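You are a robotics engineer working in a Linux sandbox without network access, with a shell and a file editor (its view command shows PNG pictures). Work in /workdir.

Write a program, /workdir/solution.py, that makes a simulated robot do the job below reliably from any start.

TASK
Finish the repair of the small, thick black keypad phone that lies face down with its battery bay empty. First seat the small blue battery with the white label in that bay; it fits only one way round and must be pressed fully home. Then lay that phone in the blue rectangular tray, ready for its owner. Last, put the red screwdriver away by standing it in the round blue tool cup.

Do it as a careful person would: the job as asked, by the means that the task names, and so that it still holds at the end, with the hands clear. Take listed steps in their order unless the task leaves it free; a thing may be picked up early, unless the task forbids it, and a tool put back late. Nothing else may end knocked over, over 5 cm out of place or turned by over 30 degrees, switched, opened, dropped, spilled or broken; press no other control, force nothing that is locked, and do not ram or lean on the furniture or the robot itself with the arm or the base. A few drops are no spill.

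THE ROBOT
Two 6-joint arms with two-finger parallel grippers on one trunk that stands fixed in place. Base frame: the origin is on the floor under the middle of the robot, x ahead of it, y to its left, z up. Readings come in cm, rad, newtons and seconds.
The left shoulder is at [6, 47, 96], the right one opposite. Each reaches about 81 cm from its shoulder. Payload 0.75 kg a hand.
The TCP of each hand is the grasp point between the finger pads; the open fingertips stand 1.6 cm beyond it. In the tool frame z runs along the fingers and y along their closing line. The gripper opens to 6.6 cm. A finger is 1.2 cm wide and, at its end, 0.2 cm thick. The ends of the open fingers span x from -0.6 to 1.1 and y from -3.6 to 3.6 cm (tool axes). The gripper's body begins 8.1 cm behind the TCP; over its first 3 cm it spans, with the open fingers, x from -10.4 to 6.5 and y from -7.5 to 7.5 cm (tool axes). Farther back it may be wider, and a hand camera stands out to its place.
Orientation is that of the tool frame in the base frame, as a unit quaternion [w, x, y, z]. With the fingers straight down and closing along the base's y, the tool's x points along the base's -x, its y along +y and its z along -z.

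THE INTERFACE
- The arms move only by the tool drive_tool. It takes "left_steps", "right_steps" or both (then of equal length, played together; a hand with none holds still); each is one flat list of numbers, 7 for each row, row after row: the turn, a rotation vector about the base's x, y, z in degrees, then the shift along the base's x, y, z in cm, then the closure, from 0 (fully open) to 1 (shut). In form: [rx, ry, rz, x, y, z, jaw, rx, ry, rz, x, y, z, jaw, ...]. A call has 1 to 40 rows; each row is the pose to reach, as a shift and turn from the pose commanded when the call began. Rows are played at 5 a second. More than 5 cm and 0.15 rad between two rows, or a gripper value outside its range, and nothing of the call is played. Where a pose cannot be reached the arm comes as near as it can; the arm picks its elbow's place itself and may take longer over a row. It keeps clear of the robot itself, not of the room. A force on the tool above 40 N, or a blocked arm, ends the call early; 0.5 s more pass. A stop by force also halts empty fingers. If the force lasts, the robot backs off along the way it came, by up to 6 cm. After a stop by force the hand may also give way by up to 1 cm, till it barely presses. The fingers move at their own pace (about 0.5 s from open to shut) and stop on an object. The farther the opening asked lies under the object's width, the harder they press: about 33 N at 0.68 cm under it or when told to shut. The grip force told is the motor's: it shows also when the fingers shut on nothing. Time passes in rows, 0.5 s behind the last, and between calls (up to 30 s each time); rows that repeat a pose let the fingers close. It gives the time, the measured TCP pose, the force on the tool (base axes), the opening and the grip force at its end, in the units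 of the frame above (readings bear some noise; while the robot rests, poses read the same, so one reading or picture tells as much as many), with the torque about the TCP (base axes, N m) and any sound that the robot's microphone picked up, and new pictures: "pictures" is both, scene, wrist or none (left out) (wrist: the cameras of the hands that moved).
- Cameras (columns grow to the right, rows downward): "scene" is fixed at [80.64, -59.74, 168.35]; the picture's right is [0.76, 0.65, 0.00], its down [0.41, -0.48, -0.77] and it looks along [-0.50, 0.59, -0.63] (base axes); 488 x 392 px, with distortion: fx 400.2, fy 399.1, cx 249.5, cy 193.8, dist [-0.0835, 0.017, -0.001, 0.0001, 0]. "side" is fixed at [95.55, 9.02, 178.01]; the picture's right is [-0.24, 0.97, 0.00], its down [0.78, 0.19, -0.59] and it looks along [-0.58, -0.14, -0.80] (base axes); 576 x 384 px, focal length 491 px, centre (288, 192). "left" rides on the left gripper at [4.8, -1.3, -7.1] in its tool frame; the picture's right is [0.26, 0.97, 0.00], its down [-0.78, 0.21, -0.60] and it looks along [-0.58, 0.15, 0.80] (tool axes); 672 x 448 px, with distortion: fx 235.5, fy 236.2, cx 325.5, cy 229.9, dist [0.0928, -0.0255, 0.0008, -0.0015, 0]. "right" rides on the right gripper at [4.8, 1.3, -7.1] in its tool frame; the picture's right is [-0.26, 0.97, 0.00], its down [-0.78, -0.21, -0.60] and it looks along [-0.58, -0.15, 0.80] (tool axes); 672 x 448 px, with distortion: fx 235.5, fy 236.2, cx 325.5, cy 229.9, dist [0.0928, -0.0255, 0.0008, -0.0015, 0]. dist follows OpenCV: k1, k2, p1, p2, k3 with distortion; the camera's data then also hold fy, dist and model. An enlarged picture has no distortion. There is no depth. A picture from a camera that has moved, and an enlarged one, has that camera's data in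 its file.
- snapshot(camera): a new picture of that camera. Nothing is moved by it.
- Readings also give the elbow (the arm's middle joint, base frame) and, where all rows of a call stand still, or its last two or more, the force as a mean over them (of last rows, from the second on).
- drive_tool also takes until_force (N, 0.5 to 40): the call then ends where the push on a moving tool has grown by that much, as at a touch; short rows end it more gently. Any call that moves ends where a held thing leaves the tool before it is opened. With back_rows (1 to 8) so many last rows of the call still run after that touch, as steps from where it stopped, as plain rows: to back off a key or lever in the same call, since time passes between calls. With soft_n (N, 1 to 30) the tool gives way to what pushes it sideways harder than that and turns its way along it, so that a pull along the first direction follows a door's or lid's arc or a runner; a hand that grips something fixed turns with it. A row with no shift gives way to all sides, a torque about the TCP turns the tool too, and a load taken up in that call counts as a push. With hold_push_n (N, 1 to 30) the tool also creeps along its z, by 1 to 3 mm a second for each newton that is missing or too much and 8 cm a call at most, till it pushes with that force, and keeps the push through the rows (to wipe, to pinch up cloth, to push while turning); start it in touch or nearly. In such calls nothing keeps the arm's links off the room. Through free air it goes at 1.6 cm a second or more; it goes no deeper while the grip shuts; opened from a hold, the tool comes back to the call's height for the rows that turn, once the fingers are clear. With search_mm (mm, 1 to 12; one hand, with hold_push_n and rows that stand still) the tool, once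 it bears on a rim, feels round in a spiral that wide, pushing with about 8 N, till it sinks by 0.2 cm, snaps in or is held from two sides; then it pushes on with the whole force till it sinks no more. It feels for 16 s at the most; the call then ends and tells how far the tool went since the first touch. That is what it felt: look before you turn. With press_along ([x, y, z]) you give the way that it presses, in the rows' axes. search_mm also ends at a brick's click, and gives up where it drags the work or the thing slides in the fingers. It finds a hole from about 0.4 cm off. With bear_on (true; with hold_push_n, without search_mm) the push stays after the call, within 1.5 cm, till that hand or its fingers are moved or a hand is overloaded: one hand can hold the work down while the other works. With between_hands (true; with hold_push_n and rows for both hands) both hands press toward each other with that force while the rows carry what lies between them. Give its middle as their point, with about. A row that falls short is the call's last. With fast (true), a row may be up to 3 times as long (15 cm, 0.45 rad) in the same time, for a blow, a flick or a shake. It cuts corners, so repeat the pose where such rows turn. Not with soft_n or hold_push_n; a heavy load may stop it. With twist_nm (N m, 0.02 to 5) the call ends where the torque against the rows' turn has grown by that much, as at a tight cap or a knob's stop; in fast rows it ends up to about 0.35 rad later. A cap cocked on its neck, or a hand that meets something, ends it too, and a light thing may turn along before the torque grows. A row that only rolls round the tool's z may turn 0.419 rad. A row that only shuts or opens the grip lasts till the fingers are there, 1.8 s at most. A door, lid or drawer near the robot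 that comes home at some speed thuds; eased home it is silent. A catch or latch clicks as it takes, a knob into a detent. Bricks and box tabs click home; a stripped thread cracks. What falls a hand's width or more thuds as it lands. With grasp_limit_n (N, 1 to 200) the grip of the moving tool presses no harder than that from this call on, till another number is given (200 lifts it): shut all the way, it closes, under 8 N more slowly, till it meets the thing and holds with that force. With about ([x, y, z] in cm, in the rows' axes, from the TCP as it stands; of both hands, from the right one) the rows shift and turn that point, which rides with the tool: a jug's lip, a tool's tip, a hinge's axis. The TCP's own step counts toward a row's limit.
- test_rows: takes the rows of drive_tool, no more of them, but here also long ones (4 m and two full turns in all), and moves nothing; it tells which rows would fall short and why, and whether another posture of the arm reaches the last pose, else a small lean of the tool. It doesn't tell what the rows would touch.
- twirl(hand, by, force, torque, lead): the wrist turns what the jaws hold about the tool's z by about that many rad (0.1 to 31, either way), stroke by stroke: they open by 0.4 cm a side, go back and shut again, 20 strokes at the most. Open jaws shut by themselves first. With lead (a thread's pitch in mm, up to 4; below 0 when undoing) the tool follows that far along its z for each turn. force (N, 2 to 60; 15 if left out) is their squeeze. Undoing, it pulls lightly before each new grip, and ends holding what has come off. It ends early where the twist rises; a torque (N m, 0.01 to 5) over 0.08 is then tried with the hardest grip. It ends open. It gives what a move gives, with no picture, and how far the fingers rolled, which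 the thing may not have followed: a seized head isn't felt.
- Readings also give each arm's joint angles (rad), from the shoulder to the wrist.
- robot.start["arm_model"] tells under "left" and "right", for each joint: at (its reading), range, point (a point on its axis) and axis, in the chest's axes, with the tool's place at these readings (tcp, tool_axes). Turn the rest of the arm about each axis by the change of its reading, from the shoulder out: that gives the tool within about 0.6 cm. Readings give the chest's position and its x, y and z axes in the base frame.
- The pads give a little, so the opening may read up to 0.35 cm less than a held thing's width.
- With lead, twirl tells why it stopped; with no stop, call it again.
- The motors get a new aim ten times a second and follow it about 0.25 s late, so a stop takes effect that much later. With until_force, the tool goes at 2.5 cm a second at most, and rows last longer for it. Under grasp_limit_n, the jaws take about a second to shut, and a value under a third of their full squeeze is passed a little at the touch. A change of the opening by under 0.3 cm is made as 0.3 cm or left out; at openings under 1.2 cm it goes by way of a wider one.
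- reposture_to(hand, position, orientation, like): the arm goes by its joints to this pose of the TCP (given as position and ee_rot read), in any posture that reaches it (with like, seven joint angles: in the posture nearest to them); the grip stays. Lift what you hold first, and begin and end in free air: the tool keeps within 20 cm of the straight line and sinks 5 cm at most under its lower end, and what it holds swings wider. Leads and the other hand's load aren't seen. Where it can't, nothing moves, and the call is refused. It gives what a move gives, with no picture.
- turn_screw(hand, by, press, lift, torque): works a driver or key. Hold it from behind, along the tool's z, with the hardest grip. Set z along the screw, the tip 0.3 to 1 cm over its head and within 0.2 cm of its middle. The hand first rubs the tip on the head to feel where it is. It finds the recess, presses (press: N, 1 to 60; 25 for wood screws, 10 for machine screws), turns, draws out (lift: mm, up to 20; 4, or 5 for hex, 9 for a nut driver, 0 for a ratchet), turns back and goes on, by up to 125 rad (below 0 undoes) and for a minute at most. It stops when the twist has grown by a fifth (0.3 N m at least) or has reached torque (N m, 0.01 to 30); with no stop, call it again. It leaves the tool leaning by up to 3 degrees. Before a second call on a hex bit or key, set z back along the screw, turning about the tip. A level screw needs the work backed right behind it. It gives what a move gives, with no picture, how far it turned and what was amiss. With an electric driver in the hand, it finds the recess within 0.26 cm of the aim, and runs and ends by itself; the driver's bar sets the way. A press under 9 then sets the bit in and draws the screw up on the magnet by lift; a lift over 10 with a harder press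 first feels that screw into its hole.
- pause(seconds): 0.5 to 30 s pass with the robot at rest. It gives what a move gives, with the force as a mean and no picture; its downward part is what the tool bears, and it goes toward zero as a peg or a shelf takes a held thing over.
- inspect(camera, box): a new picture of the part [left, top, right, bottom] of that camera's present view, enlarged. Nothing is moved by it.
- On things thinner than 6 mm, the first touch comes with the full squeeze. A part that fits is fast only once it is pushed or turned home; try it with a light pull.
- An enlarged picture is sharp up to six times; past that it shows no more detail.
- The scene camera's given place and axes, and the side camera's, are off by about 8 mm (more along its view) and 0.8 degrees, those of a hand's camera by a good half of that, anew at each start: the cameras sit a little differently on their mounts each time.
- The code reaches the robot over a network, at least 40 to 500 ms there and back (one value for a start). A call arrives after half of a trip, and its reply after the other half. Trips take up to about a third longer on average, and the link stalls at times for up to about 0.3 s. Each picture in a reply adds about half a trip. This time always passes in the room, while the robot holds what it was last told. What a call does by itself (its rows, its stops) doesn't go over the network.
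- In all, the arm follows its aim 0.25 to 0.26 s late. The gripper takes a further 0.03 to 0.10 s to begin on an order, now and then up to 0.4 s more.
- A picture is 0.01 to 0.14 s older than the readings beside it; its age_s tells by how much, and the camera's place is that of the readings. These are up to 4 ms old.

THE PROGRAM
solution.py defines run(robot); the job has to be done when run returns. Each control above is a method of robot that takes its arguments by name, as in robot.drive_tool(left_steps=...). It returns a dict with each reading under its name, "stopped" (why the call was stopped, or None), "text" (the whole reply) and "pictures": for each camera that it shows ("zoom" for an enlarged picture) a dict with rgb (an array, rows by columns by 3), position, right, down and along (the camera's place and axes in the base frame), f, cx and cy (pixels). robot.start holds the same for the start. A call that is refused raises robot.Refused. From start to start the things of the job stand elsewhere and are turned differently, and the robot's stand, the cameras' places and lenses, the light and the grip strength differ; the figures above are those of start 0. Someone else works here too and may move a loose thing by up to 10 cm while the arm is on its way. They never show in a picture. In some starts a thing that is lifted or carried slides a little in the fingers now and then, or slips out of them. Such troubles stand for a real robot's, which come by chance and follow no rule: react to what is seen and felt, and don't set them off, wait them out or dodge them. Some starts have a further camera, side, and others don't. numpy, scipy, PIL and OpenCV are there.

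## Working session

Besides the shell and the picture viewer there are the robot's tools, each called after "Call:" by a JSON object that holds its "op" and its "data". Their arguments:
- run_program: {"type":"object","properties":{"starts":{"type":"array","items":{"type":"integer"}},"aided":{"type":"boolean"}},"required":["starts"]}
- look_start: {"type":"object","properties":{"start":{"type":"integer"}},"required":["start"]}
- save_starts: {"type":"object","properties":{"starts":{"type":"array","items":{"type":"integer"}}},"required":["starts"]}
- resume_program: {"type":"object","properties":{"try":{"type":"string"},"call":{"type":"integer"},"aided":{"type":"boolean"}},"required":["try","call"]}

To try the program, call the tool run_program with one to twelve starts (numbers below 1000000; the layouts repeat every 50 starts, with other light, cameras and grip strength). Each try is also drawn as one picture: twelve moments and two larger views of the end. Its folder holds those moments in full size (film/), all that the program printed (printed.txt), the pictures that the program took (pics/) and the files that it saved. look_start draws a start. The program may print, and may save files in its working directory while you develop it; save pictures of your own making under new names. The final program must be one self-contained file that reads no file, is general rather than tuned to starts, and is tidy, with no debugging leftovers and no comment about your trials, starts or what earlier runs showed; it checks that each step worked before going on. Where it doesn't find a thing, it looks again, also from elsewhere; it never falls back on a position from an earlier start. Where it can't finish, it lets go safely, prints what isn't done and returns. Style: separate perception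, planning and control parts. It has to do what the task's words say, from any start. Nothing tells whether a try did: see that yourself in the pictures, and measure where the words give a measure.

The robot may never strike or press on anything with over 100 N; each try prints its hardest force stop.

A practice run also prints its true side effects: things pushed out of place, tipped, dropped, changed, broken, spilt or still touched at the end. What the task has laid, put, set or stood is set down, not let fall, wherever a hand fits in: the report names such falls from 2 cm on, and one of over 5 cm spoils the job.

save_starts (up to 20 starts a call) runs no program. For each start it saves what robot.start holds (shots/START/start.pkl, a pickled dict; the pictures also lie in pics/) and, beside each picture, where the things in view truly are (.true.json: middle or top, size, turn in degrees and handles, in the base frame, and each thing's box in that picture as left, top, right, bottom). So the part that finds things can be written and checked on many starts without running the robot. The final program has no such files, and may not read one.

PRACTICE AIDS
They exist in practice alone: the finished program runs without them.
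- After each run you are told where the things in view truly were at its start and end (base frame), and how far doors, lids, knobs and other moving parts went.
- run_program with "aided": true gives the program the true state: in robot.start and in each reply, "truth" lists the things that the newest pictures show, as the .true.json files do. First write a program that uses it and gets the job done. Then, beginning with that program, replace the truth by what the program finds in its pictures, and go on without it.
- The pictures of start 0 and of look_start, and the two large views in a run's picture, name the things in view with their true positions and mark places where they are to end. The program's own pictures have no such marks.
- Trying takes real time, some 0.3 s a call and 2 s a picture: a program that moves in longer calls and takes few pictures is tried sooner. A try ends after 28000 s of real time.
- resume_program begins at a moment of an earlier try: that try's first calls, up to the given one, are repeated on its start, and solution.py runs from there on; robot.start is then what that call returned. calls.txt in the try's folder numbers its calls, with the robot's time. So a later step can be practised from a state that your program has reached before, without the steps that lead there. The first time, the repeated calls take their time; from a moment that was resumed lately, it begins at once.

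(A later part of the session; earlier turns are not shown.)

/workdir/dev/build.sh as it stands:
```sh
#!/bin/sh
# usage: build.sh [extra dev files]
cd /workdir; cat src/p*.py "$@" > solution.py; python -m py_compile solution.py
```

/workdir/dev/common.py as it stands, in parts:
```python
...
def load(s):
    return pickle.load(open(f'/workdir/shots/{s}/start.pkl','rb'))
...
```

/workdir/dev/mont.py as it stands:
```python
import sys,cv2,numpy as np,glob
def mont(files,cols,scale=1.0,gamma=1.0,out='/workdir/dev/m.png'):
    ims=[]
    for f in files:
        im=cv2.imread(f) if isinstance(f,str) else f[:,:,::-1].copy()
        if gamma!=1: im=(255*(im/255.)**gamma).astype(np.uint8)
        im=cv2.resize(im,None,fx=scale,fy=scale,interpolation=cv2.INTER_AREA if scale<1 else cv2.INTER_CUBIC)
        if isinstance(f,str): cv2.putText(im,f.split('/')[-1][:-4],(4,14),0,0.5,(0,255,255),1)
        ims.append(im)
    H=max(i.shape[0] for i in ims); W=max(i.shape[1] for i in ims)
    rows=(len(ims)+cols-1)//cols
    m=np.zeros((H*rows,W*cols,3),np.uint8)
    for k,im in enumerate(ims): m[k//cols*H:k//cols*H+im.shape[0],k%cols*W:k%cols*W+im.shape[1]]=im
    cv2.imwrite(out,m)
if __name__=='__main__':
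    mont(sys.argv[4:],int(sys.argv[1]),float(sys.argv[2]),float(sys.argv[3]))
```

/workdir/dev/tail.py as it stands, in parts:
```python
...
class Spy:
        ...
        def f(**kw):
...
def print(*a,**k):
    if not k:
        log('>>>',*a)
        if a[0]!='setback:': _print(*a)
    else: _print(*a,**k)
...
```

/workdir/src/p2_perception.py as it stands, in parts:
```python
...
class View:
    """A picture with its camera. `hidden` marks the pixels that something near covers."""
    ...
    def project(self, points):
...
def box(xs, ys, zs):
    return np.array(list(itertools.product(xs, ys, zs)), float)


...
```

```bash
cd /workdir; cat src/p3_planning.py
```

```text
# ---------------------------------------------------------------- planning: arm and hand

class Kinematics:
    """An arm as waist, shoulder, elbow and a spherical wrist (roll, pitch, roll)."""
    easy = np.array([(-1.9, -0.5, 0.9, -1.6, 0.5, -2.45), (1.9, 1.5, 2.1, 1.6, 1.7, 2.45)])
    margin = np.array([(0.5, 0.5, 0.26, 1.0, 0.3, 0.4), (0.5, 0.3, 0.3, 1.0, 0.3, 0.4)])

    def __init__(self, start, side):
        model = start["arm_model"][side]
        points = np.array(model["point"])
        self.shoulder = points[1] + start["chest position"]
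        self.upper = np.linalg.norm(points[3] - points[1])
        self.fore = np.linalg.norm(points[5] - points[3])
        self.hand = np.linalg.norm(model["tcp"] - points[5])

    def forward(self, joints):
        waist, lean, bend, twist, pitch, roll = joints
        elbow = shift(*self.shoulder) @ turn("z", waist) @ turn("y", lean) @ shift(z=self.upper)
        wrist = elbow @ turn("y", bend) @ shift(z=self.fore)
        return wrist @ turn("z", twist) @ turn("y", pitch) @ turn("z", roll) @ shift(z=self.hand)

    def joints(self, poses, least_bend=0.0):
        """The joints for a pose or an array of poses; where they are too far, the arm points at them."""
        wrist = poses[..., :3, 3] - self.hand * poses[..., :3, 2] - self.shoulder
        x, y, z = np.moveaxis(wrist, -1, 0)
        cosine = (x * x + y * y + z * z - self.upper ** 2 - self.fore ** 2) / (2 * self.upper * self.fore)
        bend = np.arccos(np.clip(cosine, -1, np.cos(least_bend)))
        waist = np.arctan2(y, x)
        lean = np.arctan2(np.hypot(x, y), z) - np.arctan2(self.fore * np.sin(bend), self.upper + self.fore * np.cos(bend))
        slope = lean + bend
        across = np.stack([-np.sin(waist), np.cos(waist), 0 * waist], -1)
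        along = np.stack([np.cos(waist) * np.sin(slope), np.sin(waist) * np.sin(slope), np.cos(slope)], -1)
        rest = np.stack([np.cross(across, along), across, along], -2) @ poses[..., :3, :3]
        return np.stack([waist, lean, bend, np.arctan2(rest[..., 1, 2], rest[..., 0, 2]),
                         np.arccos(np.clip(rest[..., 2, 2], -1, 1)), np.arctan2(rest[..., 2, 1], -rest[..., 2, 0])], -1)

    def strain(self, poses, slack=1.0):
        """0 for easy poses, about 1 near a limit, infinite beyond `slack` times the margin."""
        joints = self.joints(poses)
        excess = np.maximum(np.maximum((self.easy[0] - joints) / self.margin[0], (joints - self.easy[1]) / self.margin[1]), 0)
        return np.where(excess.max(-1) > slack, np.inf, np.sum(excess ** 2, -1))


FULL_OPENING = 6.6
FINGERTIP = np.array([0.43, 0.0, 1.6])
FINGER_SECTIONS = np.array([(1.6, -0.15, 1.0, 0.2), (-3.3, -1.5, 2.2, 2.1), (-5.0, -2.85, 2.85, 2.5), (-7.0, -2.1, 2.1, 2.6)])
HAND_PARTS = [box(np.linspace(-2.1, 2.1, 3), np.linspace(-7.6, 7.6, 9), (-7.2, -10)),
              box(np.linspace(2, 6.5, 3), np.linspace(-2.6, 2.6, 3), (-6.8, -9.4)),
              box(np.linspace(-11, -4, 4), np.linspace(-2.8, 2.8, 3), (-9.4, -14)),
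              box((-4, 4), (-3.5, 3.5), (-13, -17, -21, -24))]
HAND_BODY = np.vstack(HAND_PARTS)


def finger_points(opening, side, depths):
    """The corners of a finger's cross-sections at these values of the tool's z."""
    z, *columns = FINGER_SECTIONS[::-1].T
    sections = zip(depths, *(np.interp(depths, z, column) for column in columns))
    return np.vstack([box((low, high), side * (opening / 2 + np.array([0, thickness])), [depth])
                      for depth, low, high, thickness in sections])


def finger_hulls(opening):
    return [finger_points(opening, side, depths) for side in (-1, 1) for depths in ((1.6, -3.3), (-3.3, -5.0), (-5.0, -7.0))]


def outline_points(shape):
    """Points on the faces of a shape's bounding box, in its own frame."""
    low, high = shape.corners.min(0), shape.corners.max(0)
    return box(*(np.linspace(a, b, int((b - a) / 1.1) + 2) for a, b in zip(low, high)))


@dataclass
class Hand:
    """What a hand carries through the room: its opening, a held shape and that shape's pose in the tool frame."""
    opening: float = FULL_OPENING
    load: Shape = None
    grip: np.ndarray = None

    def tips(self):
        """Points of the fingers and the load."""
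        points = [finger_points(self.opening, side, np.linspace(1.6, -7, 15)) for side in (-1, 1)]
        return np.vstack(points + ([apply(self.grip, outline_points(self.load))] if self.load else []))

    def hold(self):
        """The tool's pose in the frame of the load, which parallel fingers bring to their middle."""
        hold = inverse(self.grip)
        return shift(x=-hold[0, 3]) @ hold

    def pivot(self):
        """The point of the load's long axis that lies between the fingertips."""
        return apply(inverse(self.grip), FINGERTIP) * (0, 1, 0)

    def hulls(self):
        return finger_hulls(self.opening) + ([apply(self.grip, self.load.corners)] if self.load else [])


# ---------------------------------------------------------------- planning: clearance and routes

class Ground:
    """The part of the counter that is known to be there and free: where the things lay at first, and in front of that.

    A thing may stand out over the front edge, but its middle is well behind it.
    """

    def __init__(self, things):
        self.front = min(COUNTER_FRONT, *(pose[0, 3] - 3.5 for pose in things.values()))
        points = np.vstack([apply(pose, shape.corners)[:, :2] for shape, pose in things.items() if shape is not CUP])
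        points[:, 0] = np.maximum(points[:, 0], self.front)
        self.low, self.high = np.array([self.front, points[:, 1].min()]), points.max(0)
        self.sides = ConvexHull([*points, self.low, (self.front, self.high[1])]).equations

    def outside(self, points):
        """How far points are outside of it; below 0 within."""
        return (points[..., :2] @ self.sides[:, :2].T + self.sides[:, 2]).max(-1)


def distance_to(shape, points, hollow):
    """How far points, given in a shape's frame, are from it; 0 within."""
    extent = np.abs(shape.corners).max(0)
    dx, dy = np.moveaxis(np.abs(points[..., :2]) - extent[:2] + shape.rounding, -1, 0)
    outside = np.hypot(np.maximum(dx, 0), np.maximum(dy, 0)) + np.minimum(np.maximum(dx, dy), 0) - shape.rounding
    inside = -outside - (shape.wall if hollow else np.inf)
    return np.hypot(np.maximum(np.maximum(outside, inside), 0), np.maximum(points[..., 2] - extent[2], 0))


def carried(poses, points):
    """Points of the tool frame as they lie for each of several tool poses."""
    return points @ np.swapaxes(poses[..., :3, :3], -1, -2) + poses[..., None, :3, 3]


def clearance(poses, hand, things, hollow=True):
    """For each tool pose the room around the hand. Its body needs more room, and stays over low clutter."""
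    tips, body = carried(poses, hand.tips()), carried(poses, HAND_BODY)
    room = body[..., 2].min(-1) - COUNTER_Z - 2.0
    for shape, pose in things.items():
        local = inverse(pose)
        room = np.minimum(room, distance_to(shape, apply(local, tips), hollow).min(-1))
        room = np.minimum(room, distance_to(shape, apply(local, body), False).min(-1) - 0.7)
    return room


def height_of(poses, hand):
    return carried(poses, hand.tips())[..., 2].min(-1) - COUNTER_Z


def between(a, b, count):
    return [a + (b - a) * share for share in np.linspace(0, 1, count + 1)[1:]]


def route(kinematics, start, goal, hand, things):
    """The corners of the lowest clear way between two tool poses, or None. Between them the joints move evenly."""
    def poses_at(points):
        return np.array([kinematics.forward(point) for point in points])

    def room(poses):
        return np.minimum(clearance(poses, hand, things), height_of(poses, hand))

    distance, angle = gap(start, goal)
    length = distance + 10 * angle
    joints = np.linspace(kinematics.joints(start), kinematics.joints(goal), 2 + int(angle / 0.5) * bool(hand.load))
    stations = poses_at(joints)
    heights, radii = height_of(stations, hand), np.linalg.norm(stations[:, :2, 3] - kinematics.shoulder[:2], axis=1)
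    needed = min(0.6 + 0.06 * length, 2.0)
    allowed = np.minimum(room(stations[[0, -1]]), needed) - 0.15
    limits = (allowed[0], max(allowed.min(), 0.05) if length < 7 else needed - 0.15, max(allowed[1], 0.05))
    for height in (-np.inf if length < 7 else 2.5, 3.5, 5, 7, 9, 11, 14, 18, 23):
        raised = joints - np.outer(np.maximum(height - heights, 0) / radii, (0, 1, 0, 0, 0, 0))
        across = [point for a, b in zip(raised, raised[1:]) for point in between(a, b, int(length / (len(raised) - 1)) + 4)]
        legs = (between(joints[0], raised[0], 6), across, between(raised[-1], joints[-1], 6))
        if all(room(poses_at(leg)).min() >= limit for leg, limit in zip(legs, limits)):
            return [*poses_at(raised), goal]
    return None


def dipped(tool):
    """A tool pose pitched down, if need be, so far that its camera sees what stands ahead on the counter."""
    pitch = max(np.arcsin(tool[2, 2]) + 0.33, 0)
    return pose_of(rotation_by(pitch * unit(np.cross((0, 0, 1), tool[:3, 2]))) @ tool[:3, :3], tool[:3, 3])


def viewpoint(arm, shown, work, things, ground, doubt, lowest):
    """A tool pose near `work`, turned like it and at least `lowest` higher, that shows some shapes at their poses well.

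    The greater the doubt about their place, the more a full view counts against the way to go.
    A load is kept low and over the counter, an upright one so far from the edge that it could topple.
    """
    eye, span = arm.eye(), 1.0 + 0.5 * min(doubt, 2.0) + max(np.ptp(shape.corners[:, 2]) for shape in shown) / 8
    offsets = box(np.arange(-8, 9) * span, np.arange(-8, 9) * span, lowest + np.array([0, 0.8, 2, 3.5, 5.5, 8]) * span)
    poses = np.tile(work, (len(offsets), 1, 1))
    poses[:, :3, 3] += offsets

    def shares(shape, pose, error):
        edges = shape.edges(apply(inverse(pose) @ shift(z=lowest) @ work, eye.eye))
        points = apply(pose, edges[:, :3] + error) - offsets[:, None]
        return share_seen(edges, eye.shows(eye.project(apply(inverse(work), points)), 8))

    share = np.mean([np.min([shares(shape, pose, error) for shape, pose in shown.items()], 0)
                     for error in ((doubt, 0, 0), (-doubt, 0, 0), (0, doubt, 0), (0, -doubt, 0))], 0)
    costs = np.linalg.norm(offsets * (1, 1, 2.0 if arm.hand.load else 0.6), axis=1) + arm.strain(poses, 1.4)
    costs += 200 * np.maximum(min(0.27 + 0.2 * doubt, 0.8) - share, 0) - (10 + 20 * doubt) * np.sqrt(np.minimum(share, 0.9))
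    if arm.hand.load:
        load = apply(work @ arm.hand.grip, arm.hand.load.corners)
        middle = load.mean(0)
        costs += 2 * np.maximum(COUNTER_FRONT + 1.3 * np.ptp(load[:, 2]) - middle[0] - offsets[:, 0], 0)
        costs[ground.outside(middle + offsets) > max(ground.outside(middle), -3.0)] = np.inf
    for index in np.argsort(costs)[:600]:
        high_enough = np.hypot(*offsets[index, :2]) < 4 or height_of(poses[index], arm.hand) > 2.2
        if np.isfinite(costs[index]) and high_enough and clearance(poses[index], arm.hand, things, False) > 0.3 + 0.6 * doubt:
            return poses[index]
    return None


# ---------------------------------------------------------------- planning: holds, goals and detours

@dataclass
class Handling:
    """How a thing is gripped: its width, the opening to come with, where along it, and how low the fingertips go.

    The first of the places and depths are the best; with the fingertips over `shallowest` a thing is not carried off.
    The tilt costs are for raising and for lowering the camera's side, which lets a long load fill the picture.
    The last cost is for a blind hold. The tilts are in degrees; a roll sets one finger higher than the other.
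    """
    width: float
    opening: float
    places: tuple
    depths: tuple
    shallowest: float
    tilt_costs: tuple
    rolls: tuple = (0.0,)
    blind_cost: float = 0.0
    tilts: range = range(-30, 40, 6)


ROLLS = (0.0, 0.2, -0.2)
PHONE_HANDLING = Handling(5.2, FULL_OPENING, (-0.2, -1.5, -3.0, -4.2), (0.3, 0.5, 0.7), 0.95, (1.5, 11.0), ROLLS)
HANDLING = {BATTERY: Handling(3.9, 5.2, (0.0, -1.3, 1.3, -2.4, 2.4), (0.1, 0.19, 0.28), 0.7, (5.0, 5.0)),
            BATTERY_BACK: Handling(3.9, 5.2, (-2.3,), (0.1, 0.19, 0.28), 0.7, (0.0, 0.0), blind_cost=20.0, tilts=range(-36, -29, 6)),
            PHONE: PHONE_HANDLING, LOADED_PHONE: PHONE_HANDLING,
            SCREWDRIVER: Handling(0.9, 2.4, (-3.8, -4.4, -2.8, -1.3, 0.0, 1.4, 2.7), (-0.45, -0.3), 0.3, (0.5, 0.5), ROLLS, 1.5)}


def hold_at(y, depth, yaw, tilt):
    """A tool pose in a thing's frame, with the fingertips' lower corner at a depth. The camera's side goes down by `tilt`."""
    return shift(0, y, depth + 0.55 * abs(np.sin(tilt))) @ turn("z", yaw) @ turn("y", np.pi - tilt) @ shift(*-FINGERTIP)


def is_blind(holds):
    """Whether a hold has the thing's +y end behind the fingers, as the hand's camera sees it."""
    return holds[..., 1, 0] < 0


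def holds_of(shape, places=None, depths=None, rolls=None):
    """The ways to grip a thing across, at so many of its places, depths and rolls, and what each costs."""
    handling, holds, costs = HANDLING[shape], [], []
    for y, depth, roll, yaw, tilt in itertools.product(handling.places[:places], handling.depths[:depths],
                                                       handling.rolls[:rolls], (np.pi / 2, -np.pi / 2), np.radians(handling.tilts)):
        middle = shift(z=depth + 0.6 * abs(roll))
        holds.append(middle @ turn("y", roll) @ hold_at(y, 0, yaw, tilt))
        costs.append(0.5 * abs(y - handling.places[0]) + handling.tilt_costs[int(tilt > 0)] * tilt ** 2
                     + 10 * abs(roll) + 8 * (depth - handling.depths[0]) + handling.blind_cost * is_blind(holds[-1]))
    return np.array(holds), np.array(costs)


@dataclass
class Destination:
    """Where a thing may go: poses in the frame of a base (None: the room), their costs, and the way down to them."""
    base: Shape
    poses: np.ndarray
    costs: np.ndarray
    rise: float

    def goals(self, things):
        return things[self.base] @ self.poses if self.base else self.poses


def standing_in_cup():
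    """On its tip and leaning a little toward a near part of the rim, so that the tip does not skid when it is let go."""
    choices = list(itertools.product(np.radians(np.arange(0, 360, 12)), np.radians((-14, -8, 8, 14, 20)), (0.1, 0.8)))
    upright = turn("z", np.pi / 2) @ turn("x", -np.pi / 2) @ shift(y=-SCREWDRIVER.tip)
    poses = [turn("z", heading) @ shift(2.0 * np.sign(lean) - 8 * np.tan(lean), 0, CUP.floor + drop) @ turn("y", lean) @ upright
             for heading, lean, drop in choices]
    return Destination(CUP, np.array(poses), np.array([8 * abs(lean) + drop - 0.7 for _, lean, drop in choices]), 9.2)


def tipping_onto(spots, costs):
    """For an overturned battery: on its end and leaning so far that it tips onto one of these spots, label up."""
    choices = np.array([(0.22, 0.8), (0.32, 1.1), (0.32, 1.8)])
    poses = [shift(0, -2.7, drop) @ turn("x", -np.pi / 2 - lean) @ shift(y=-3.2) for lean, drop in choices]
    return Destination(None, (spots[:, None] @ poses).reshape(-1, 4, 4), (costs[:, None] + choices @ (-6, 1) + 1).ravel(), 2.5)


def on_counter(pose):
    return Destination(None, pose[None], np.zeros(1), 2.5)


IN_BAY = Destination(PHONE, PHONE.seat[None], np.zeros(1), 2.5)
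IN_TRAY = Destination(TRAY, np.array([shift(z=TRAY.floor) @ turn("z", yaw) for yaw in (0, np.pi)]), np.zeros(2), 4.3)
IN_CUP = standing_in_cup()
DESTINATIONS = {BATTERY: IN_BAY, PHONE: IN_TRAY, LOADED_PHONE: IN_TRAY, SCREWDRIVER: IN_CUP}


@dataclass
class Transfer:
    """A thing's way in one grip: the tool's pose in its frame, and its last pose in the frame of the destination's base."""
    arm: object
    hold: np.ndarray
    goal: np.ndarray
    cost: float


def reach_costs(arm, poses, holds, rise, slack=1.0):
    """The cost of being at a thing and over it, for each of its poses (rows) and each hold (columns)."""
    tools = poses[:, None] @ holds
    return arm.strain(tools, slack) + 0.5 * arm.strain(shift(z=rise) @ tools, max(slack, 1.3))


def crowding(tools, hand, things, least, up=np.array([0, 0, 1])):
    """The cost of little room for tool poses and the way down to them."""
    room = np.min([clearance(shift(*rise * up) @ tools, hand, things) for rise in (0, 1.5, 4)], 0)
    return np.where(room < least, np.inf, 0.8 / np.maximum(room, 0.1))


def without(things, *shapes):
    return {shape: pose for shape, pose in things.items() if shape not in shapes}


def lies_flat(shape, pose):
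    return abs(pose[2, 3] - COUNTER_Z - shape.rest_height) < 1e-3 and tilt_of(pose) < 1e-3


def near(points, things, distance):
    """The things that are, seen from above, at most so far from some of these points."""
    return [shape for shape, pose in things.items()
            if distance_to(shape, apply(inverse(pose), points * (1, 1, 0)), False).min() <= distance]


def supports_of(shape, pose, things):
    """The things that a thing at this pose lies on, lies in or leans against."""
    if lies_flat(shape, pose) or not shape.may_lean:
        return []
    points = apply(pose, outline_points(shape) * (0.7 if tilt_of(pose) < 0.13 else 1.1))
    return near(points, without(things, shape, BATTERY, BATTERY_BACK, SCREWDRIVER), 0.0)


def riders_of(shape, things):
    return [other for other, pose in things.items() if shape in supports_of(other, pose, things)]


def neighbours_of(shape, things):
    return near(apply(things[shape], outline_points(shape)), without(things, shape), 2.5)


def has_foot_in_tray(shape, things):
    """Whether a thing's lowest part is down in the tray."""
    outline = apply(inverse(things[TRAY]) @ things[shape], outline_points(shape))
    foot = outline[outline[:, 2] < outline[:, 2].min() + 0.3].mean(0)
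    return foot[2] < 2.5 and distance_to(TRAY, foot, False) == 0


def hangs_in_tray(things):
    """Whether the phone leans on the tray's rim from within, turned so that it would fit."""
    fits = abs(np.sin(turned(things[LOADED_PHONE], things[TRAY]))) < 0.42
    return fits and has_foot_in_tray(LOADED_PHONE, things) and not in_tray(things)


def is_stuck(shape, things):
    """Whether a thing has to be dragged free before a grip: there is no room for one, or a thin thing leans."""
    pose = things[shape]
    leans = tilt_of(pose) > 0.13 and apply(pose, shape.corners)[:, 2].min() < COUNTER_Z + 0.45
    return shape in (BATTERY, BATTERY_BACK) and leans or not len(grips_of(shape, things)[0])


def grips_of(shape, things):
    """The holds for picking a thing up where it lies, and their costs. One that doesn't lie flat takes any that fits.

    The fingers need room all the way in, so that they do not pinch the tray's wall along with the thing.
    """
    pose, handling = things[shape], HANDLING[shape]
    if not lies_flat(shape, pose):
        (holds, costs), least = holds_of(shape), 0.04
    elif shape is SCREWDRIVER:
        (holds, costs), least = holds_of(shape, depths=1), 0.15
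    else:
        (holds, costs), least = holds_of(shape, 3, 1, 1), 0.3
    tools, hand = pose @ holds, Hand(handling.opening)
    costs = costs + crowding(tools, hand, without(things, shape), least, pose[:3, 2])
    usable = np.isfinite(costs) & (height_of(tools, hand) > -0.15)
    if TRAY in neighbours_of(shape, things):
        for opening in np.arange(handling.width, handling.opening, 0.4):
            usable &= clearance(tools, Hand(opening), {TRAY: things[TRAY]}) > 0
    return holds[usable], costs[usable]


def wariness(arm, shape, holds):
    """The cost of holds for being like one with which an arm has more than once failed to lift a thing."""
    failures = sum(np.linalg.norm((holds - hold) * (4, 4, 4, 1), axis=(1, 2)) < 1 for thing, hold in arm.failed_holds if thing is shape)
    return 2.0 * np.maximum(failures - 1, 0)


def hides_the_way(holds, destination):
    """Whether a hold keeps the hand's camera from seeing the screwdriver's tip, or the phone's plate beyond the battery."""
    if destination is IN_BAY:
        return ~is_blind(holds) & (carried(holds, FINGERTIP[None])[:, 0, 1] < -0.9)
    return is_blind(holds) & (destination is IN_CUP)


def plan_transfer(arms, shape, destination, things, former=None):
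    """The cheapest way to bring a thing to a destination in one grip, or None.

    A held thing keeps its grip, and holds like that of a former plan are preferred.
    """
    handling, plans = HANDLING[shape], []
    holder = [arm for arm in arms if arm.hand.load is shape]
    holds, grip_costs = (holder[0].hand.hold()[None], np.zeros(1)) if holder else grips_of(shape, things)
    grip_costs = np.where(hides_the_way(holds, destination), np.inf, grip_costs)
    if former:
        grip_costs = grip_costs + [2 * gap(hold, former.hold)[1] for hold in holds]
    for arm in holder or arms:
        if holder:
            first, costs = arm.pose[None], grip_costs
        else:
            first = things[shape] @ holds
            costs = grip_costs + wariness(arm, shape, holds) + reach_costs(arm, things[shape][None], holds, 3.0, 1.2 if former else 1.0)[0]
        goals = destination.goals(things)
        costs = costs + destination.costs[:, None] + reach_costs(arm, goals, holds, destination.rise, 1.35 if holder else 1.2 if former else 1.0)
        costs = costs + 0.05 * np.abs(arm.kinematics.joints(goals[:, None] @ holds) - arm.kinematics.joints(first)).sum(-1)
        order = np.argsort(costs, axis=None)[:600]
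        rows, columns = np.unravel_index(order[np.isfinite(costs.flat[order])], costs.shape)
        if len(rows):
            others = without(things, shape, PHONE if destination is IN_BAY else None)
            tools = goals[rows] @ holds[columns]
            totals = costs[rows, columns] + crowding(tools, Hand(handling.width + 0.5), others, 0.05 if holder else 0.2)
            best = np.argmin(totals)
            plans.append(Transfer(arm, holds[columns[best]], destination.poses[rows[best]], totals[best]))
    return min((plan for plan in plans if np.isfinite(plan.cost)), key=lambda plan: plan.cost, default=None)


def better_end(arms, destination, things):
    """Of an overturned battery's two like poses the one from which it gets to a destination more easily, or None."""
    poses = [things[BATTERY_BACK] @ turn("z", yaw) for yaw in (0, np.pi)]
    plans = [plan_transfer(arms, BATTERY_BACK, destination, {**things, BATTERY_BACK: pose}) for pose in poses]
    return poses[np.argmin([plan.cost if plan else np.inf for plan in plans])] if any(plans) else None


def costs_to(arms, shape, things, goals):
    """The rough cost of bringing a thing from where it lies to each of many poses."""
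    holds, grip_costs = grips_of(shape, things)
    best = np.inf
    for arm in arms:
        costs = grip_costs + reach_costs(arm, things[shape][None], holds, 3.0)[0]
        few = np.argsort(costs)[:50]
        best = np.minimum(best, (costs[few] + reach_costs(arm, goals, holds[few], 2.5)).min(1, initial=np.inf))
    return best


def costs_from(arms, shape, things, starts):
    """The rough cost of bringing a thing from each of many poses to its destination."""
    destination, (holds, costs) = DESTINATIONS[shape], holds_of(shape, 1, 1, 1)
    return np.min([costs + reach_costs(arm, starts, holds, 3.0) + reach_costs(arm, destination.goals(things), holds, destination.rise).min(0)
                   for arm in arms], axis=(0, 2))


def free_spots(shape, things, ground):
    """Flat poses on the ground with room around them and wholly behind the counter's edge, and what each costs."""
    spots = np.array([flat_pose(x, y, yaw) @ shift(z=shape.rest_height) for x, y, yaw in itertools.product(
        *(np.arange(low, high, 2.0) for low, high in zip(ground.low + (1.5, 0.6), ground.high)), np.radians(np.arange(0, 360, 15)))])
    spots = spots[(ground.outside(spots[:, :3, 3]) < -2.0) & (ground.outside(carried(spots, box([0], (-6, 6), [0]))).max(-1) < 1.0)]
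    outline = outline_points(shape)
    outlines = carried(spots, outline[outline[:, 2] == outline[:, 2].min()])
    room, to_edge = np.full(len(spots), 10.0), outlines[..., 0].min(-1) - ground.front
    for other, pose in without(things, shape).items():
        room = np.minimum(room, distance_to(other, apply(inverse(pose), outlines), False).min(-1))
    free = (room > 2.0) & (to_edge > 0.3)
    return spots[free], 0.3 * (np.maximum(4.0 - room, 0) + np.maximum(4.0 - to_edge, 0))[free]


def nearest_spot(arm, things, ground):
    """A free spot near a hand where it can lay its load down, or None."""
    spots, costs = free_spots(arm.hand.load, things, ground)
    tools = spots @ inverse(arm.hand.grip)
    costs = costs + reach_costs(arm, spots, inverse(arm.hand.grip)[None], 2.5, 1.2)[:, 0]
    costs = costs + 0.3 * np.abs(arm.kinematics.joints(tools) - arm.kinematics.joints(arm.pose)) @ (8, 8, 4, 2, 2, 1)
    order = np.argsort(costs)[:300]
    costs = costs[order] + crowding(tools[order], Hand(), without(things, arm.hand.load), 0.5)
    return spots[order[np.argmin(costs)]] if np.isfinite(costs).any() else None


def plan_touch(arms, pose, yaws, things):
    """An arm and a tool pose, as upright as may be, with the fingertips at a level pose's origin; or None."""
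    choices = list(itertools.product(yaws, np.radians(np.arange(-24, 31, 6))))
    holds = np.array([hold_at(0, 0, yaw, tilt) for yaw, tilt in choices])
    tools, plans = pose @ holds, []
    for arm in arms:
        costs = [5 * tilt ** 2 + 0.5 * abs(np.cos(yaw)) + 0.03 * gap(tool, arm.pose)[0] + 0.3 * gap(tool, arm.pose)[1]
                 for (yaw, tilt), tool in zip(choices, tools)]
        costs = costs + reach_costs(arm, pose[None], holds, 3.0, 1.3)[0] + crowding(tools, Hand(1.0), things, 0.3)
        plans.append((costs.min(), arm, tools[np.argmin(costs)]))
    cost, arm, tool = min(plans, key=lambda plan: plan[0])
    return (arm, tool) if np.isfinite(cost) else None


def dragging_spot(shape, pose):
    """Where to put a fingertip on a thing to drag it: on its top, toward its low side if it leans."""
    corners = apply(pose, shape.corners[shape.corners[:, 2] == shape.corners[:, 2].max()])
    weights = 1 + np.tanh(corners[:, 2].mean() - corners[:, 2]) / 3
    return shift(*np.average(corners, 0, weights)) @ turn("z", yaw_of(pose))


def plan_drag(arm, tool, shape, things, ground):
    """A short, level shift that gives a thing the most room without running it into another."""
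    inside = has_foot_in_tray(shape, things)
    if inside and shape is LOADED_PHONE:
        return (things[TRAY] - things[shape])[:3, 3] * (1, 1, 0)
    headings, lengths = np.radians(np.arange(0, 360, 15)), np.arange(0, 10.1, 0.5)
    shifts = lengths[:, None] * np.stack([np.cos(headings), np.sin(headings), 0 * headings], -1)[:, None]
    points, room = apply(things[shape], outline_points(shape)) * (1, 1, 0) + shifts[:, :, None], 10.0
    for other, pose in without(things, shape).items():
        room = np.minimum(room, distance_to(other, apply(inverse(pose), points), inside and other is TRAY))
    overlap, lack = np.maximum(0.4 - room, 0).mean(-1), np.maximum(3.0 - room, 0)
    tools = np.tile(tool, (*shifts.shape[:2], 1, 1))
    tools[..., :3, 3] += shifts
    costs = lengths + 3 * lack.max(-1) + 8 * lack.mean(-1) + np.minimum(arm.strain(tools, 1.4), 30)
    costs += 3 * np.maximum(ground.outside(things[shape][:3, 3] + shifts) + 3, 0)
    costs += 50 * (np.logical_or.accumulate(overlap > overlap[:, :1] + 0.005, axis=1) | (lengths < 1.5))
    return shifts[np.unravel_index(np.argmin(costs), costs.shape)]


def onward_cost(arms, shape, things):
    """What the transfers cost that are still to come and that depend on where a thing lies."""
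    if shape is PHONE:
        seating, laying = plan_transfer(arms, BATTERY, IN_BAY, things), plan_transfer(arms, PHONE, IN_TRAY, things)
        return (seating.cost if seating else np.inf) + (laying.cost if laying else 8.0)
    plan = plan_transfer(arms, shape, DESTINATIONS[shape], things)
    return plan.cost if plan else np.inf


def plan_detour(arms, shape, things, ground):
    """The best free spot to bring a thing to first, and what the whole then costs."""
    spots, costs = free_spots(shape, things, ground)
    if not len(spots):
        return None, np.inf
    costs = costs + 0.03 * np.linalg.norm((spots - things[shape])[:, :2, 3], axis=1)
    onward = costs_from(arms, shape, things, spots)
    if shape is PHONE:
        onward = np.minimum(onward, 8.0) + costs_to(arms, BATTERY, things, spots @ PHONE.seat)
    rough = costs + costs_to(arms, shape, things, spots) + onward
    best = (None, np.inf)
    for rank, index in enumerate(np.argsort(rough)[:120]):
        if not np.isfinite(rough[index]) or rank >= 15 and best[0] is not None:
            break
        first = plan_transfer(arms, shape, on_counter(spots[index]), things)
        total = first.cost + costs[index] + onward_cost(arms, shape, {**things, shape: spots[index]}) if first else np.inf
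        if total < best[1]:
            best = (spots[index], total)
    return best
```

```bash
cd /workdir/dev; cat lib.py; python - <<'E'
import glob,cv2,numpy as np,json
fs=sorted(glob.glob('../runs/060_start676/pics/*_left.png')+glob.glob('../runs/060_start676/pics/*_right.png'))
fs=[f for f in fs if 190<int(f.split('/')[-1][:3])<260]
ims=[cv2.putText(cv2.resize(cv2.imread(f),(448,299)),f.split('/')[-1],(5,15),0,0.5,(0,255,255)) for f in fs]
while len(ims)%3: ims.append(ims[0]*0)
cv2.imwrite('m.png',np.vstack([np.hstack(ims[i:i+3]) for i in range(0,len(ims),3)]))
E
grep -E '^16[0-9] ' ../runs/060_start676/log.txt | cut -c1-200
```

```text
import glob
for f in sorted(glob.glob('/workdir/src/p*.py')): exec(compile(open(f).read(),f,'exec'))
import pickle, json, os, sys, time
from mont import mont
np.set_printoptions(suppress=True,precision=2,linewidth=170)
def overlay(view,items,g=0.7):
    im=(255*(view.rgb/255.)**g).astype(np.uint8).copy()
    im[view.hidden>0]=im[view.hidden>0]//2+np.uint8([0,50,0])
    for (shape,pose),c in zip(items,[(255,0,0),(255,255,0),(0,255,0),(0,255,255),(255,0,255)]*9):
        e=shape.edges(apply(inverse(pose),view.eye))
        for u in view.project(apply(pose,e[:,:3])):
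            if abs(u).max()<3000: cv2.circle(im,(int(u[0]*16),int(u[1]*16)),12,c,-1,cv2.LINE_AA,4)
    return im
NAMES={'battery':'blue battery','phone':'keypad phone','tray':'blue parts tray','cup':'blue tool cup','screwdriver':'red screwdriver'}
def true_pose(t,shape):
    t=t.get(NAMES[shape.name])
    return None if t is None else flat_pose(*t['centre'][:2],np.radians(t['yaw']))@shift(z=shape.rest_height)
SH={s.name:s for s in (BATTERY,PHONE,LOADED_PHONE,TRAY,CUP,SCREWDRIVER)}
def loadv(f):
    rgb,d,items=pickle.load(open(f,'rb')); v=View.__new__(View); v.__dict__.update(d); v.rgb=np.float32(rgb); v._images={}
    return v,[(SH[n],p) for n,p in items]
def P6(p): return np.r_[p[:3,3],np.degrees(rotation_vector(p))]
SH={type(s).__name__:s for s in (BATTERY,BATTERY_BACK,PHONE,PHONE_BACK,LOADED_PHONE,TRAY,CUP,SCREWDRIVER)}
def loadv(f):
    rgb,d,items,tr=pickle.load(open(f,'rb')); v=View.__new__(View); v.__dict__.update(d); v.rgb=np.float32(cv2.imdecode(rgb,-1)); v.hidden=cv2.imdecode(v.hidden,-1); v._images={}; v.truth=tr
    return v,[(SH[n],p) for n,p in items]
def detail(v,sh,pose,width=None,g=0.7):
    im=(255*(v.rgb/255.)**g).astype(np.uint8).copy(); im[v.hidden>0]=im[v.hidden>0]//2+np.uint8([0,50,0])
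    m=measure_edges(sh,v,pose,width or sh.search_widths[-1])
    if m is None: return im
    pts,nor,tg,found,rad=m[:5]; px=v.project(apply(pose,pts)); miss=np.sum((px-tg)*nor,1)/rad
    for u,f,mm in zip(px,found,miss):
        c=(0,255,0) if f and abs(mm)<0.45 else (255,160,0) if f else (255,0,0)
        cv2.circle(im,(int(u[0]*16),int(u[1]*16)),24,c,-1,cv2.LINE_AA,4)
    return im
160  257.6     slide [-0.02  0.06  0.06] 0.2
160  257.6   settle [-0.02  0.06  0.06] 0.2 h 0.33
161  259.4   GRIP 5.13
162  261.3     slide [-0.03  0.04 -0.46] 0.7
163  261.3 v053_held sup 0.94 seen 0.83 delta [ 0.04  0.    0.06 -0.15 -0.22  0.03]
163  261.3 PLAN phone with its battery left cost 3.2 y -0.1 tilt -24 roll 0 cam -1 goal tilt 24
163  261.3   viewpoint ['tray'] [ 1.84 -1.84  4.6 ]
164  265.4 STOPPED stopped in row 13 (left hand): the held thing left the tool; the commanded pose is now the measured one
164  265.4 >>> setback: the phone with its battery slipped out of the fingers
```

View /workdir/dev/m.png

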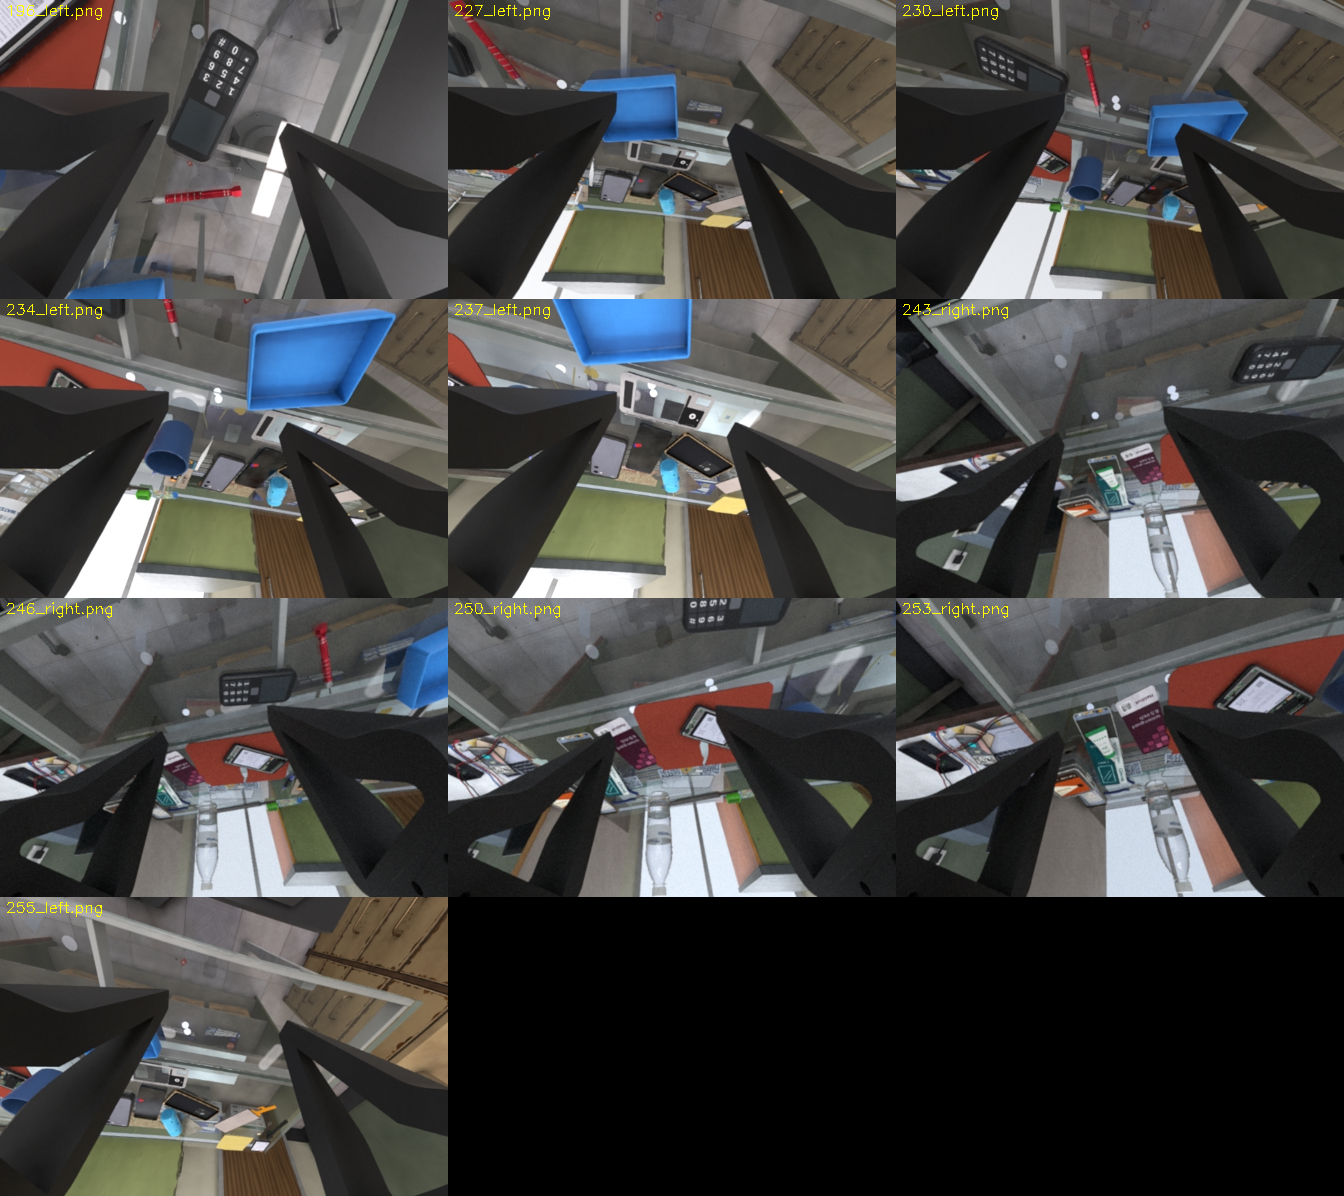

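```bash
cd /workdir/dev; cat resume.py; cat flip.py; sed -n '160,172p' ../runs/060_start676/calls.txt | cut -c1-200; cat ../runs/060_start676/pics/196_left.json; cat edit.py; cat mont.py
```

```text
_SEED={444:dict(battery=(39,-6,0),phone=(35.0,-5.5,69.7),tray=(39.1,27.0,-150),cup=(54.9,9.5,0),screwdriver=(40.2,13.7,98)),
       423:dict(battery=(40,1,0),phone=(37.1,2.4,6),tray=(33.0,30.8,-115),cup=(53.9,20.6,0),screwdriver=(50.1,11.6,-74))}
class _Resumed:
    def __init__(s,robot,n):
        s.robot=robot; s.Refused=robot.Refused
        first=pickle.load(open('/workdir/shots/%d/start.pkl'%n,'rb'))
        r=robot.drive_tool(left_steps=[0,0,0,0,0,0,0]*4,right_steps=[0,0,0,0,0,1,0,0,0,0,0,0,2,0,0,0,0,0,0,4,0,0,0,0,0,0,6,0])
        r=robot.pause(seconds=1)
        s.start={**first,**r,'pictures':{c:robot.snapshot(camera=c)['pictures'][c] for c in first['pictures']}}
    def __getattr__(s,n): return getattr(s.robot,n)
_survey0=Repair.survey
def _survey1(s):
    for sh in (BATTERY,PHONE,TRAY,CUP,SCREWDRIVER):
        x,y,a=_SEED[_N][sh.name]; s.things[sh]=flat_pose(x,y,np.radians(a))@shift(z=sh.rest_height)
    _survey0(s); s.worker.astray[BATTERY]=None; s.worker.ground=Ground({**s.things,BATTERY:flat_pose(44,-18,1.57)})
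Repair.survey=_survey1
_run9=run
def run(robot): _run9(_Resumed(robot,_N))

class _Fake(Battery):
    flip=False
    def edges(s,eye):
        if not s.flip: return Battery.edges(s,eye)
        e=Battery.edges(s,eye*(-1,-1,1)).copy(); e[:,[0,1,3,4]]*=-1; return e
    def paint(s,x,y):
        f=-1 if s.flip else 1
        return Battery.paint(s,f*x,f*y)
    def coloured_right(s,v,p): return True
_Fake.__name__='Battery'
def _be(r,arms,d,things):
    if r is not None and abs(turned(r,things[BATTERY_BACK]))>1.5: _Fake.flip=not _Fake.flip
    log('END',None if r is None else P6(r))
wrap(None,'better_end',_be)
def _lg(r,*a): BATTERY_BACK.__class__=BatteryBack
wrap(Worker,'let_go',_lg)
_survey=Repair.survey
def _s2(s):
    _survey(s)
    BATTERY_BACK.__class__=_Fake
    s.lookout.put(BATTERY_BACK,s.lookout.take(BATTERY))
Repair.survey=_s2
Repair.lay_phone=lambda s:None
Repair.stand_screwdriver=lambda s:None
160 257.6 s drive_tool
161 259.4 s drive_tool
162 261.3 s drive_tool
163 261.5 s inspect
164 265.4 s drive_tool
165 266.9 s drive_tool
166 267.1 s snapshot
167 268.4 s inspect
168 269.6 s inspect
169 270.9 s snapshot
170 274.3 s inspect
171 276.0 s snapshot
172 278.9 s inspect
{"position": [40.58, -2.49, 108.13], "right": [-0.9531, -0.2835, 0.1064], "down": [-0.2623, 0.9484, 0.178], "along": [-0.1514, 0.1418, -0.9783], "f": 235.5, "cx": 325.5, "cy": 229.9, "fy": 236.2, "dist": [0.0928, -0.0255, 0.0008, -0.0015, 0], "model": "radial", "age_s": 0.038}class Edit:
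    def __init__(s,p): s.p='/workdir/src/'+p; s.s=open(s.p).read()
    def rep(s,a,b):
        assert s.s.count(a)==1,(s.s.count(a),a); s.s=s.s.replace(a,b)
    def span(s,a,b,new):
        i=s.s.index(a); j=len(s.s) if b is None else s.s.index(b,i+1); s.s=s.s[:i]+new+s.s[j:]
    def save(s): open(s.p,'w').write(s.s)
import sys,cv2,numpy as np,glob
def mont(files,cols,scale=1.0,gamma=1.0,out='/workdir/dev/m.png'):
    ims=[]
    for f in files:
        im=cv2.imread(f) if isinstance(f,str) else f[:,:,::-1].copy()
        if gamma!=1: im=(255*(im/255.)**gamma).astype(np.uint8)
        im=cv2.resize(im,None,fx=scale,fy=scale,interpolation=cv2.INTER_AREA if scale<1 else cv2.INTER_CUBIC)
        if isinstance(f,str): cv2.putText(im,f.split('/')[-1][:-4],(4,14),0,0.5,(0,255,255),1)
        ims.append(im)
    H=max(i.shape[0] for i in ims); W=max(i.shape[1] for i in ims)
    rows=(len(ims)+cols-1)//cols
    m=np.zeros((H*rows,W*cols,3),np.uint8)
    for k,im in enumerate(ims): m[k//cols*H:k//cols*H+im.shape[0],k%cols*W:k%cols*W+im.shape[1]]=im
    cv2.imwrite(out,m)
if __name__=='__main__':
    mont(sys.argv[4:],int(sys.argv[1]),float(sys.argv[2]),float(sys.argv[3]))
```

```bash
cd /workdir; cat > dev/shoot.py <<'E'

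import pickle
def run(robot):
    out=[]
    def shot(cam):
        r=robot.snapshot(camera=cam); p=r['pictures'][cam]
        t=[t for t in r.get('truth',[]) if t['name']=='keypad phone']
        v=View(p); px=v.project(box((35,46),(-12,2),(90,91.5)))
        lo=np.clip(px.min(0),0,v.size-60); hi=np.clip(px.max(0),lo+60,v.size)
        z=robot.inspect(camera=cam,box=[int(a) for a in (*lo,*hi)])['pictures']['zoom']
        out.append((cam,p,z,t)); print(cam,t)
    for c in ('left','side','scene'): shot(c)
    for d in ((0,-3,-2),(0,-2,-1),(-3,0,0),(4,-2,0),(0,4,0)):
        robot.drive_tool(left_steps=[0,0,0,*(np.array(d)/2),0,0,0,0,*d,0,0,0,0,*d,0]); shot('left')
    pickle.dump(out,open('shots.pkl','wb'))
E
dev/build.sh dev/shoot.py
```

```text
(no output)
```

Call:
{"op": "resume_program", "data": {"try": "060_start676", "call": 166, "aided": true}}

```text
start 676: the program ran to its end; ended at 278 s after 21 calls; force stops 0; side effects: none; picture: runs/061_start676/film.png
truly, at the start (base frame, cm): keypad phone middle [37.6, -8.3, 90.7], turned -49.0 degrees; blue parts tray middle [43.0, 24.2, 91.7], turned -162.0 degrees; red screwdriver middle [40.4, 5.8, 90.5], turned -70.0 degrees; blue tool cup middle [61.1, 7.5, 94.3], turned -90.0 degrees; swivel cap middle [35.0, 3.8, 90.6], turned to -0.0 degrees (shut 0.0, open 360.0); blue battery middle [44.0, -18.0, 90.3], turned -90.0 degrees; phone battery middle [59.2, -7.1, 90.7], turned -36.0 degrees; opened phone middle [59.9, -6.1, 90.8], turned -36.0 degrees; red work mat top [61.3, -17.3, 90.3], turned -90.0 degrees; silver middle frame middle [54.6, 31.2, 90.3], turned -2.0 degrees
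truly, at the end (base frame, cm): keypad phone middle [40.4, -4.9, 90.7], turned 169.0 degrees; blue parts tray middle [43.0, 24.2, 91.7], turned -162.0 degrees; red screwdriver middle [40.4, 5.8, 90.5], turned -70.0 degrees; blue tool cup middle [61.1, 7.5, 94.3], turned -90.0 degrees; swivel cap middle [35.0, 3.8, 90.6], turned to -0.0 degrees (shut 0.0, open 360.0); phone battery middle [59.2, -7.1, 90.7], turned -36.0 degrees; opened phone middle [59.9, -6.1, 90.8], turned -36.0 degrees; red work mat top [61.3, -17.3, 90.3], turned -90.0 degrees; white foam sheet middle [58.5, -9.5, 76.6], turned -90.0 degrees; plum 6.5 inch screen guard middle [60.0, -26.4, 90.0], turned -77.0 degrees; swivel cap middle [69.4, 4.4, 90.6], turned to 0.0 degrees (shut 0.0, open 360.0); tweezers leg middle [66.7, 14.1, 90.4], turned to 3.0 degrees (shut 0.0, open 3.0); yellow pry pick middle [72.1, -15.1, 90.1], turned -93.0 degrees; white glue cap middle [72.8, -11.8, 90.4], turned 155.0 degrees; straight tweezers middle [66.4, 14.1, 90.1], turned -99.0 degrees; black screwdriver middle [75.4, 2.5, 90.6], turned -108.0 degrees
truly, parts that move: swivel cap turns from 0 (shut) to 360 (open) degrees: -0 at the start, -0 to -0 on the way, -0 at the end; swivel cap turns from 0 (shut) to 360 (open) degrees: -0 at the start, -0 to -0 on the way, -0 at the end; swivel cap turns from 0 (shut) to 360 (open) degrees: 0 at the start, 0 to 0 on the way, 0 at the end; tweezers leg turns from 0 (shut) to 3 (open) degrees: 3 at the start, 3 to 3 on the way, 3 at the end; power button slides from 0 (shut) to 1 (open) mm: -0 at the start, -0 to -0 on the way, -0 at the end
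left [{'name': 'keypad phone', 'centre': [40.4, -4.9, 90.7], 'size': [5.2, 12.2, 1.4], 'yaw': 169.0, 'tilt': 180, 'foot_top_z': [90.0, 91.4]}]
side [{'name': 'keypad phone', 'centre': [40.4, -4.9, 90.7], 'size': [5.2, 12.2, 1.4], 'yaw': 169.0, 'tilt': 180, 'foot_top_z': [90.0, 91.4]}]
scene [{'name': 'keypad phone', 'centre': [40.4, -4.9, 90.7], 'size': [5.2, 12.2, 1.4], 'yaw': 169.0, 'tilt': 180, 'foot_top_z': [90.0, 91.4]}]
left [{'name': 'keypad phone', 'centre': [40.4, -4.9, 90.7], 'size': [5.2, 12.2, 1.4], 'yaw': 169.0, 'tilt': 180, 'foot_top_z': [90.0, 91.4]}]
left [{'name': 'keypad phone', 'centre': [40.4, -4.9, 90.7], 'size': [5.2, 12.2, 1.4], 'yaw': 169.0, 'tilt': 180, 'foot_top_z': [90.0, 91.4]}]
left [{'name': 'keypad phone', 'centre': [40.4, -4.9, 90.7], 'size': [5.2, 12.2, 1.4], 'yaw': 169.0, 'tilt': 180, 'foot_top_z': [90.0, 91.4]}]
left [{'name': 'keypad phone', 'centre': [40.4, -4.9, 90.7], 'size': [5.2, 12.2, 1.4], 'yaw': 169.0, 'tilt': 180, 'foot_top_z': [90.0, 91.4]}]
left [{'name': 'keypad phone', 'centre': [40.4, -4.9, 90.7], 'size': [5.2, 12.2, 1.4], 'yaw': 169.0, 'tilt': 180, 'foot_top_z': [90.0, 91.4]}]
```

```bash
cd /workdir/dev; cat > t_front.py <<'E'
from lib import *
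S=pickle.load(open('../runs/061_start676/shots.pkl','rb'))
mont([np.uint8(z['rgb']) for c,p,z,t in S],4,0.6,0.7)
print([z['rgb'].shape for c,p,z,t in S])
E
python t_front.py
```

```text
[(448, 672, 3), (384, 576, 3), (392, 488, 3), (448, 672, 3), (448, 672, 3), (448, 672, 3), (448, 672, 3), (448, 672, 3)]
```

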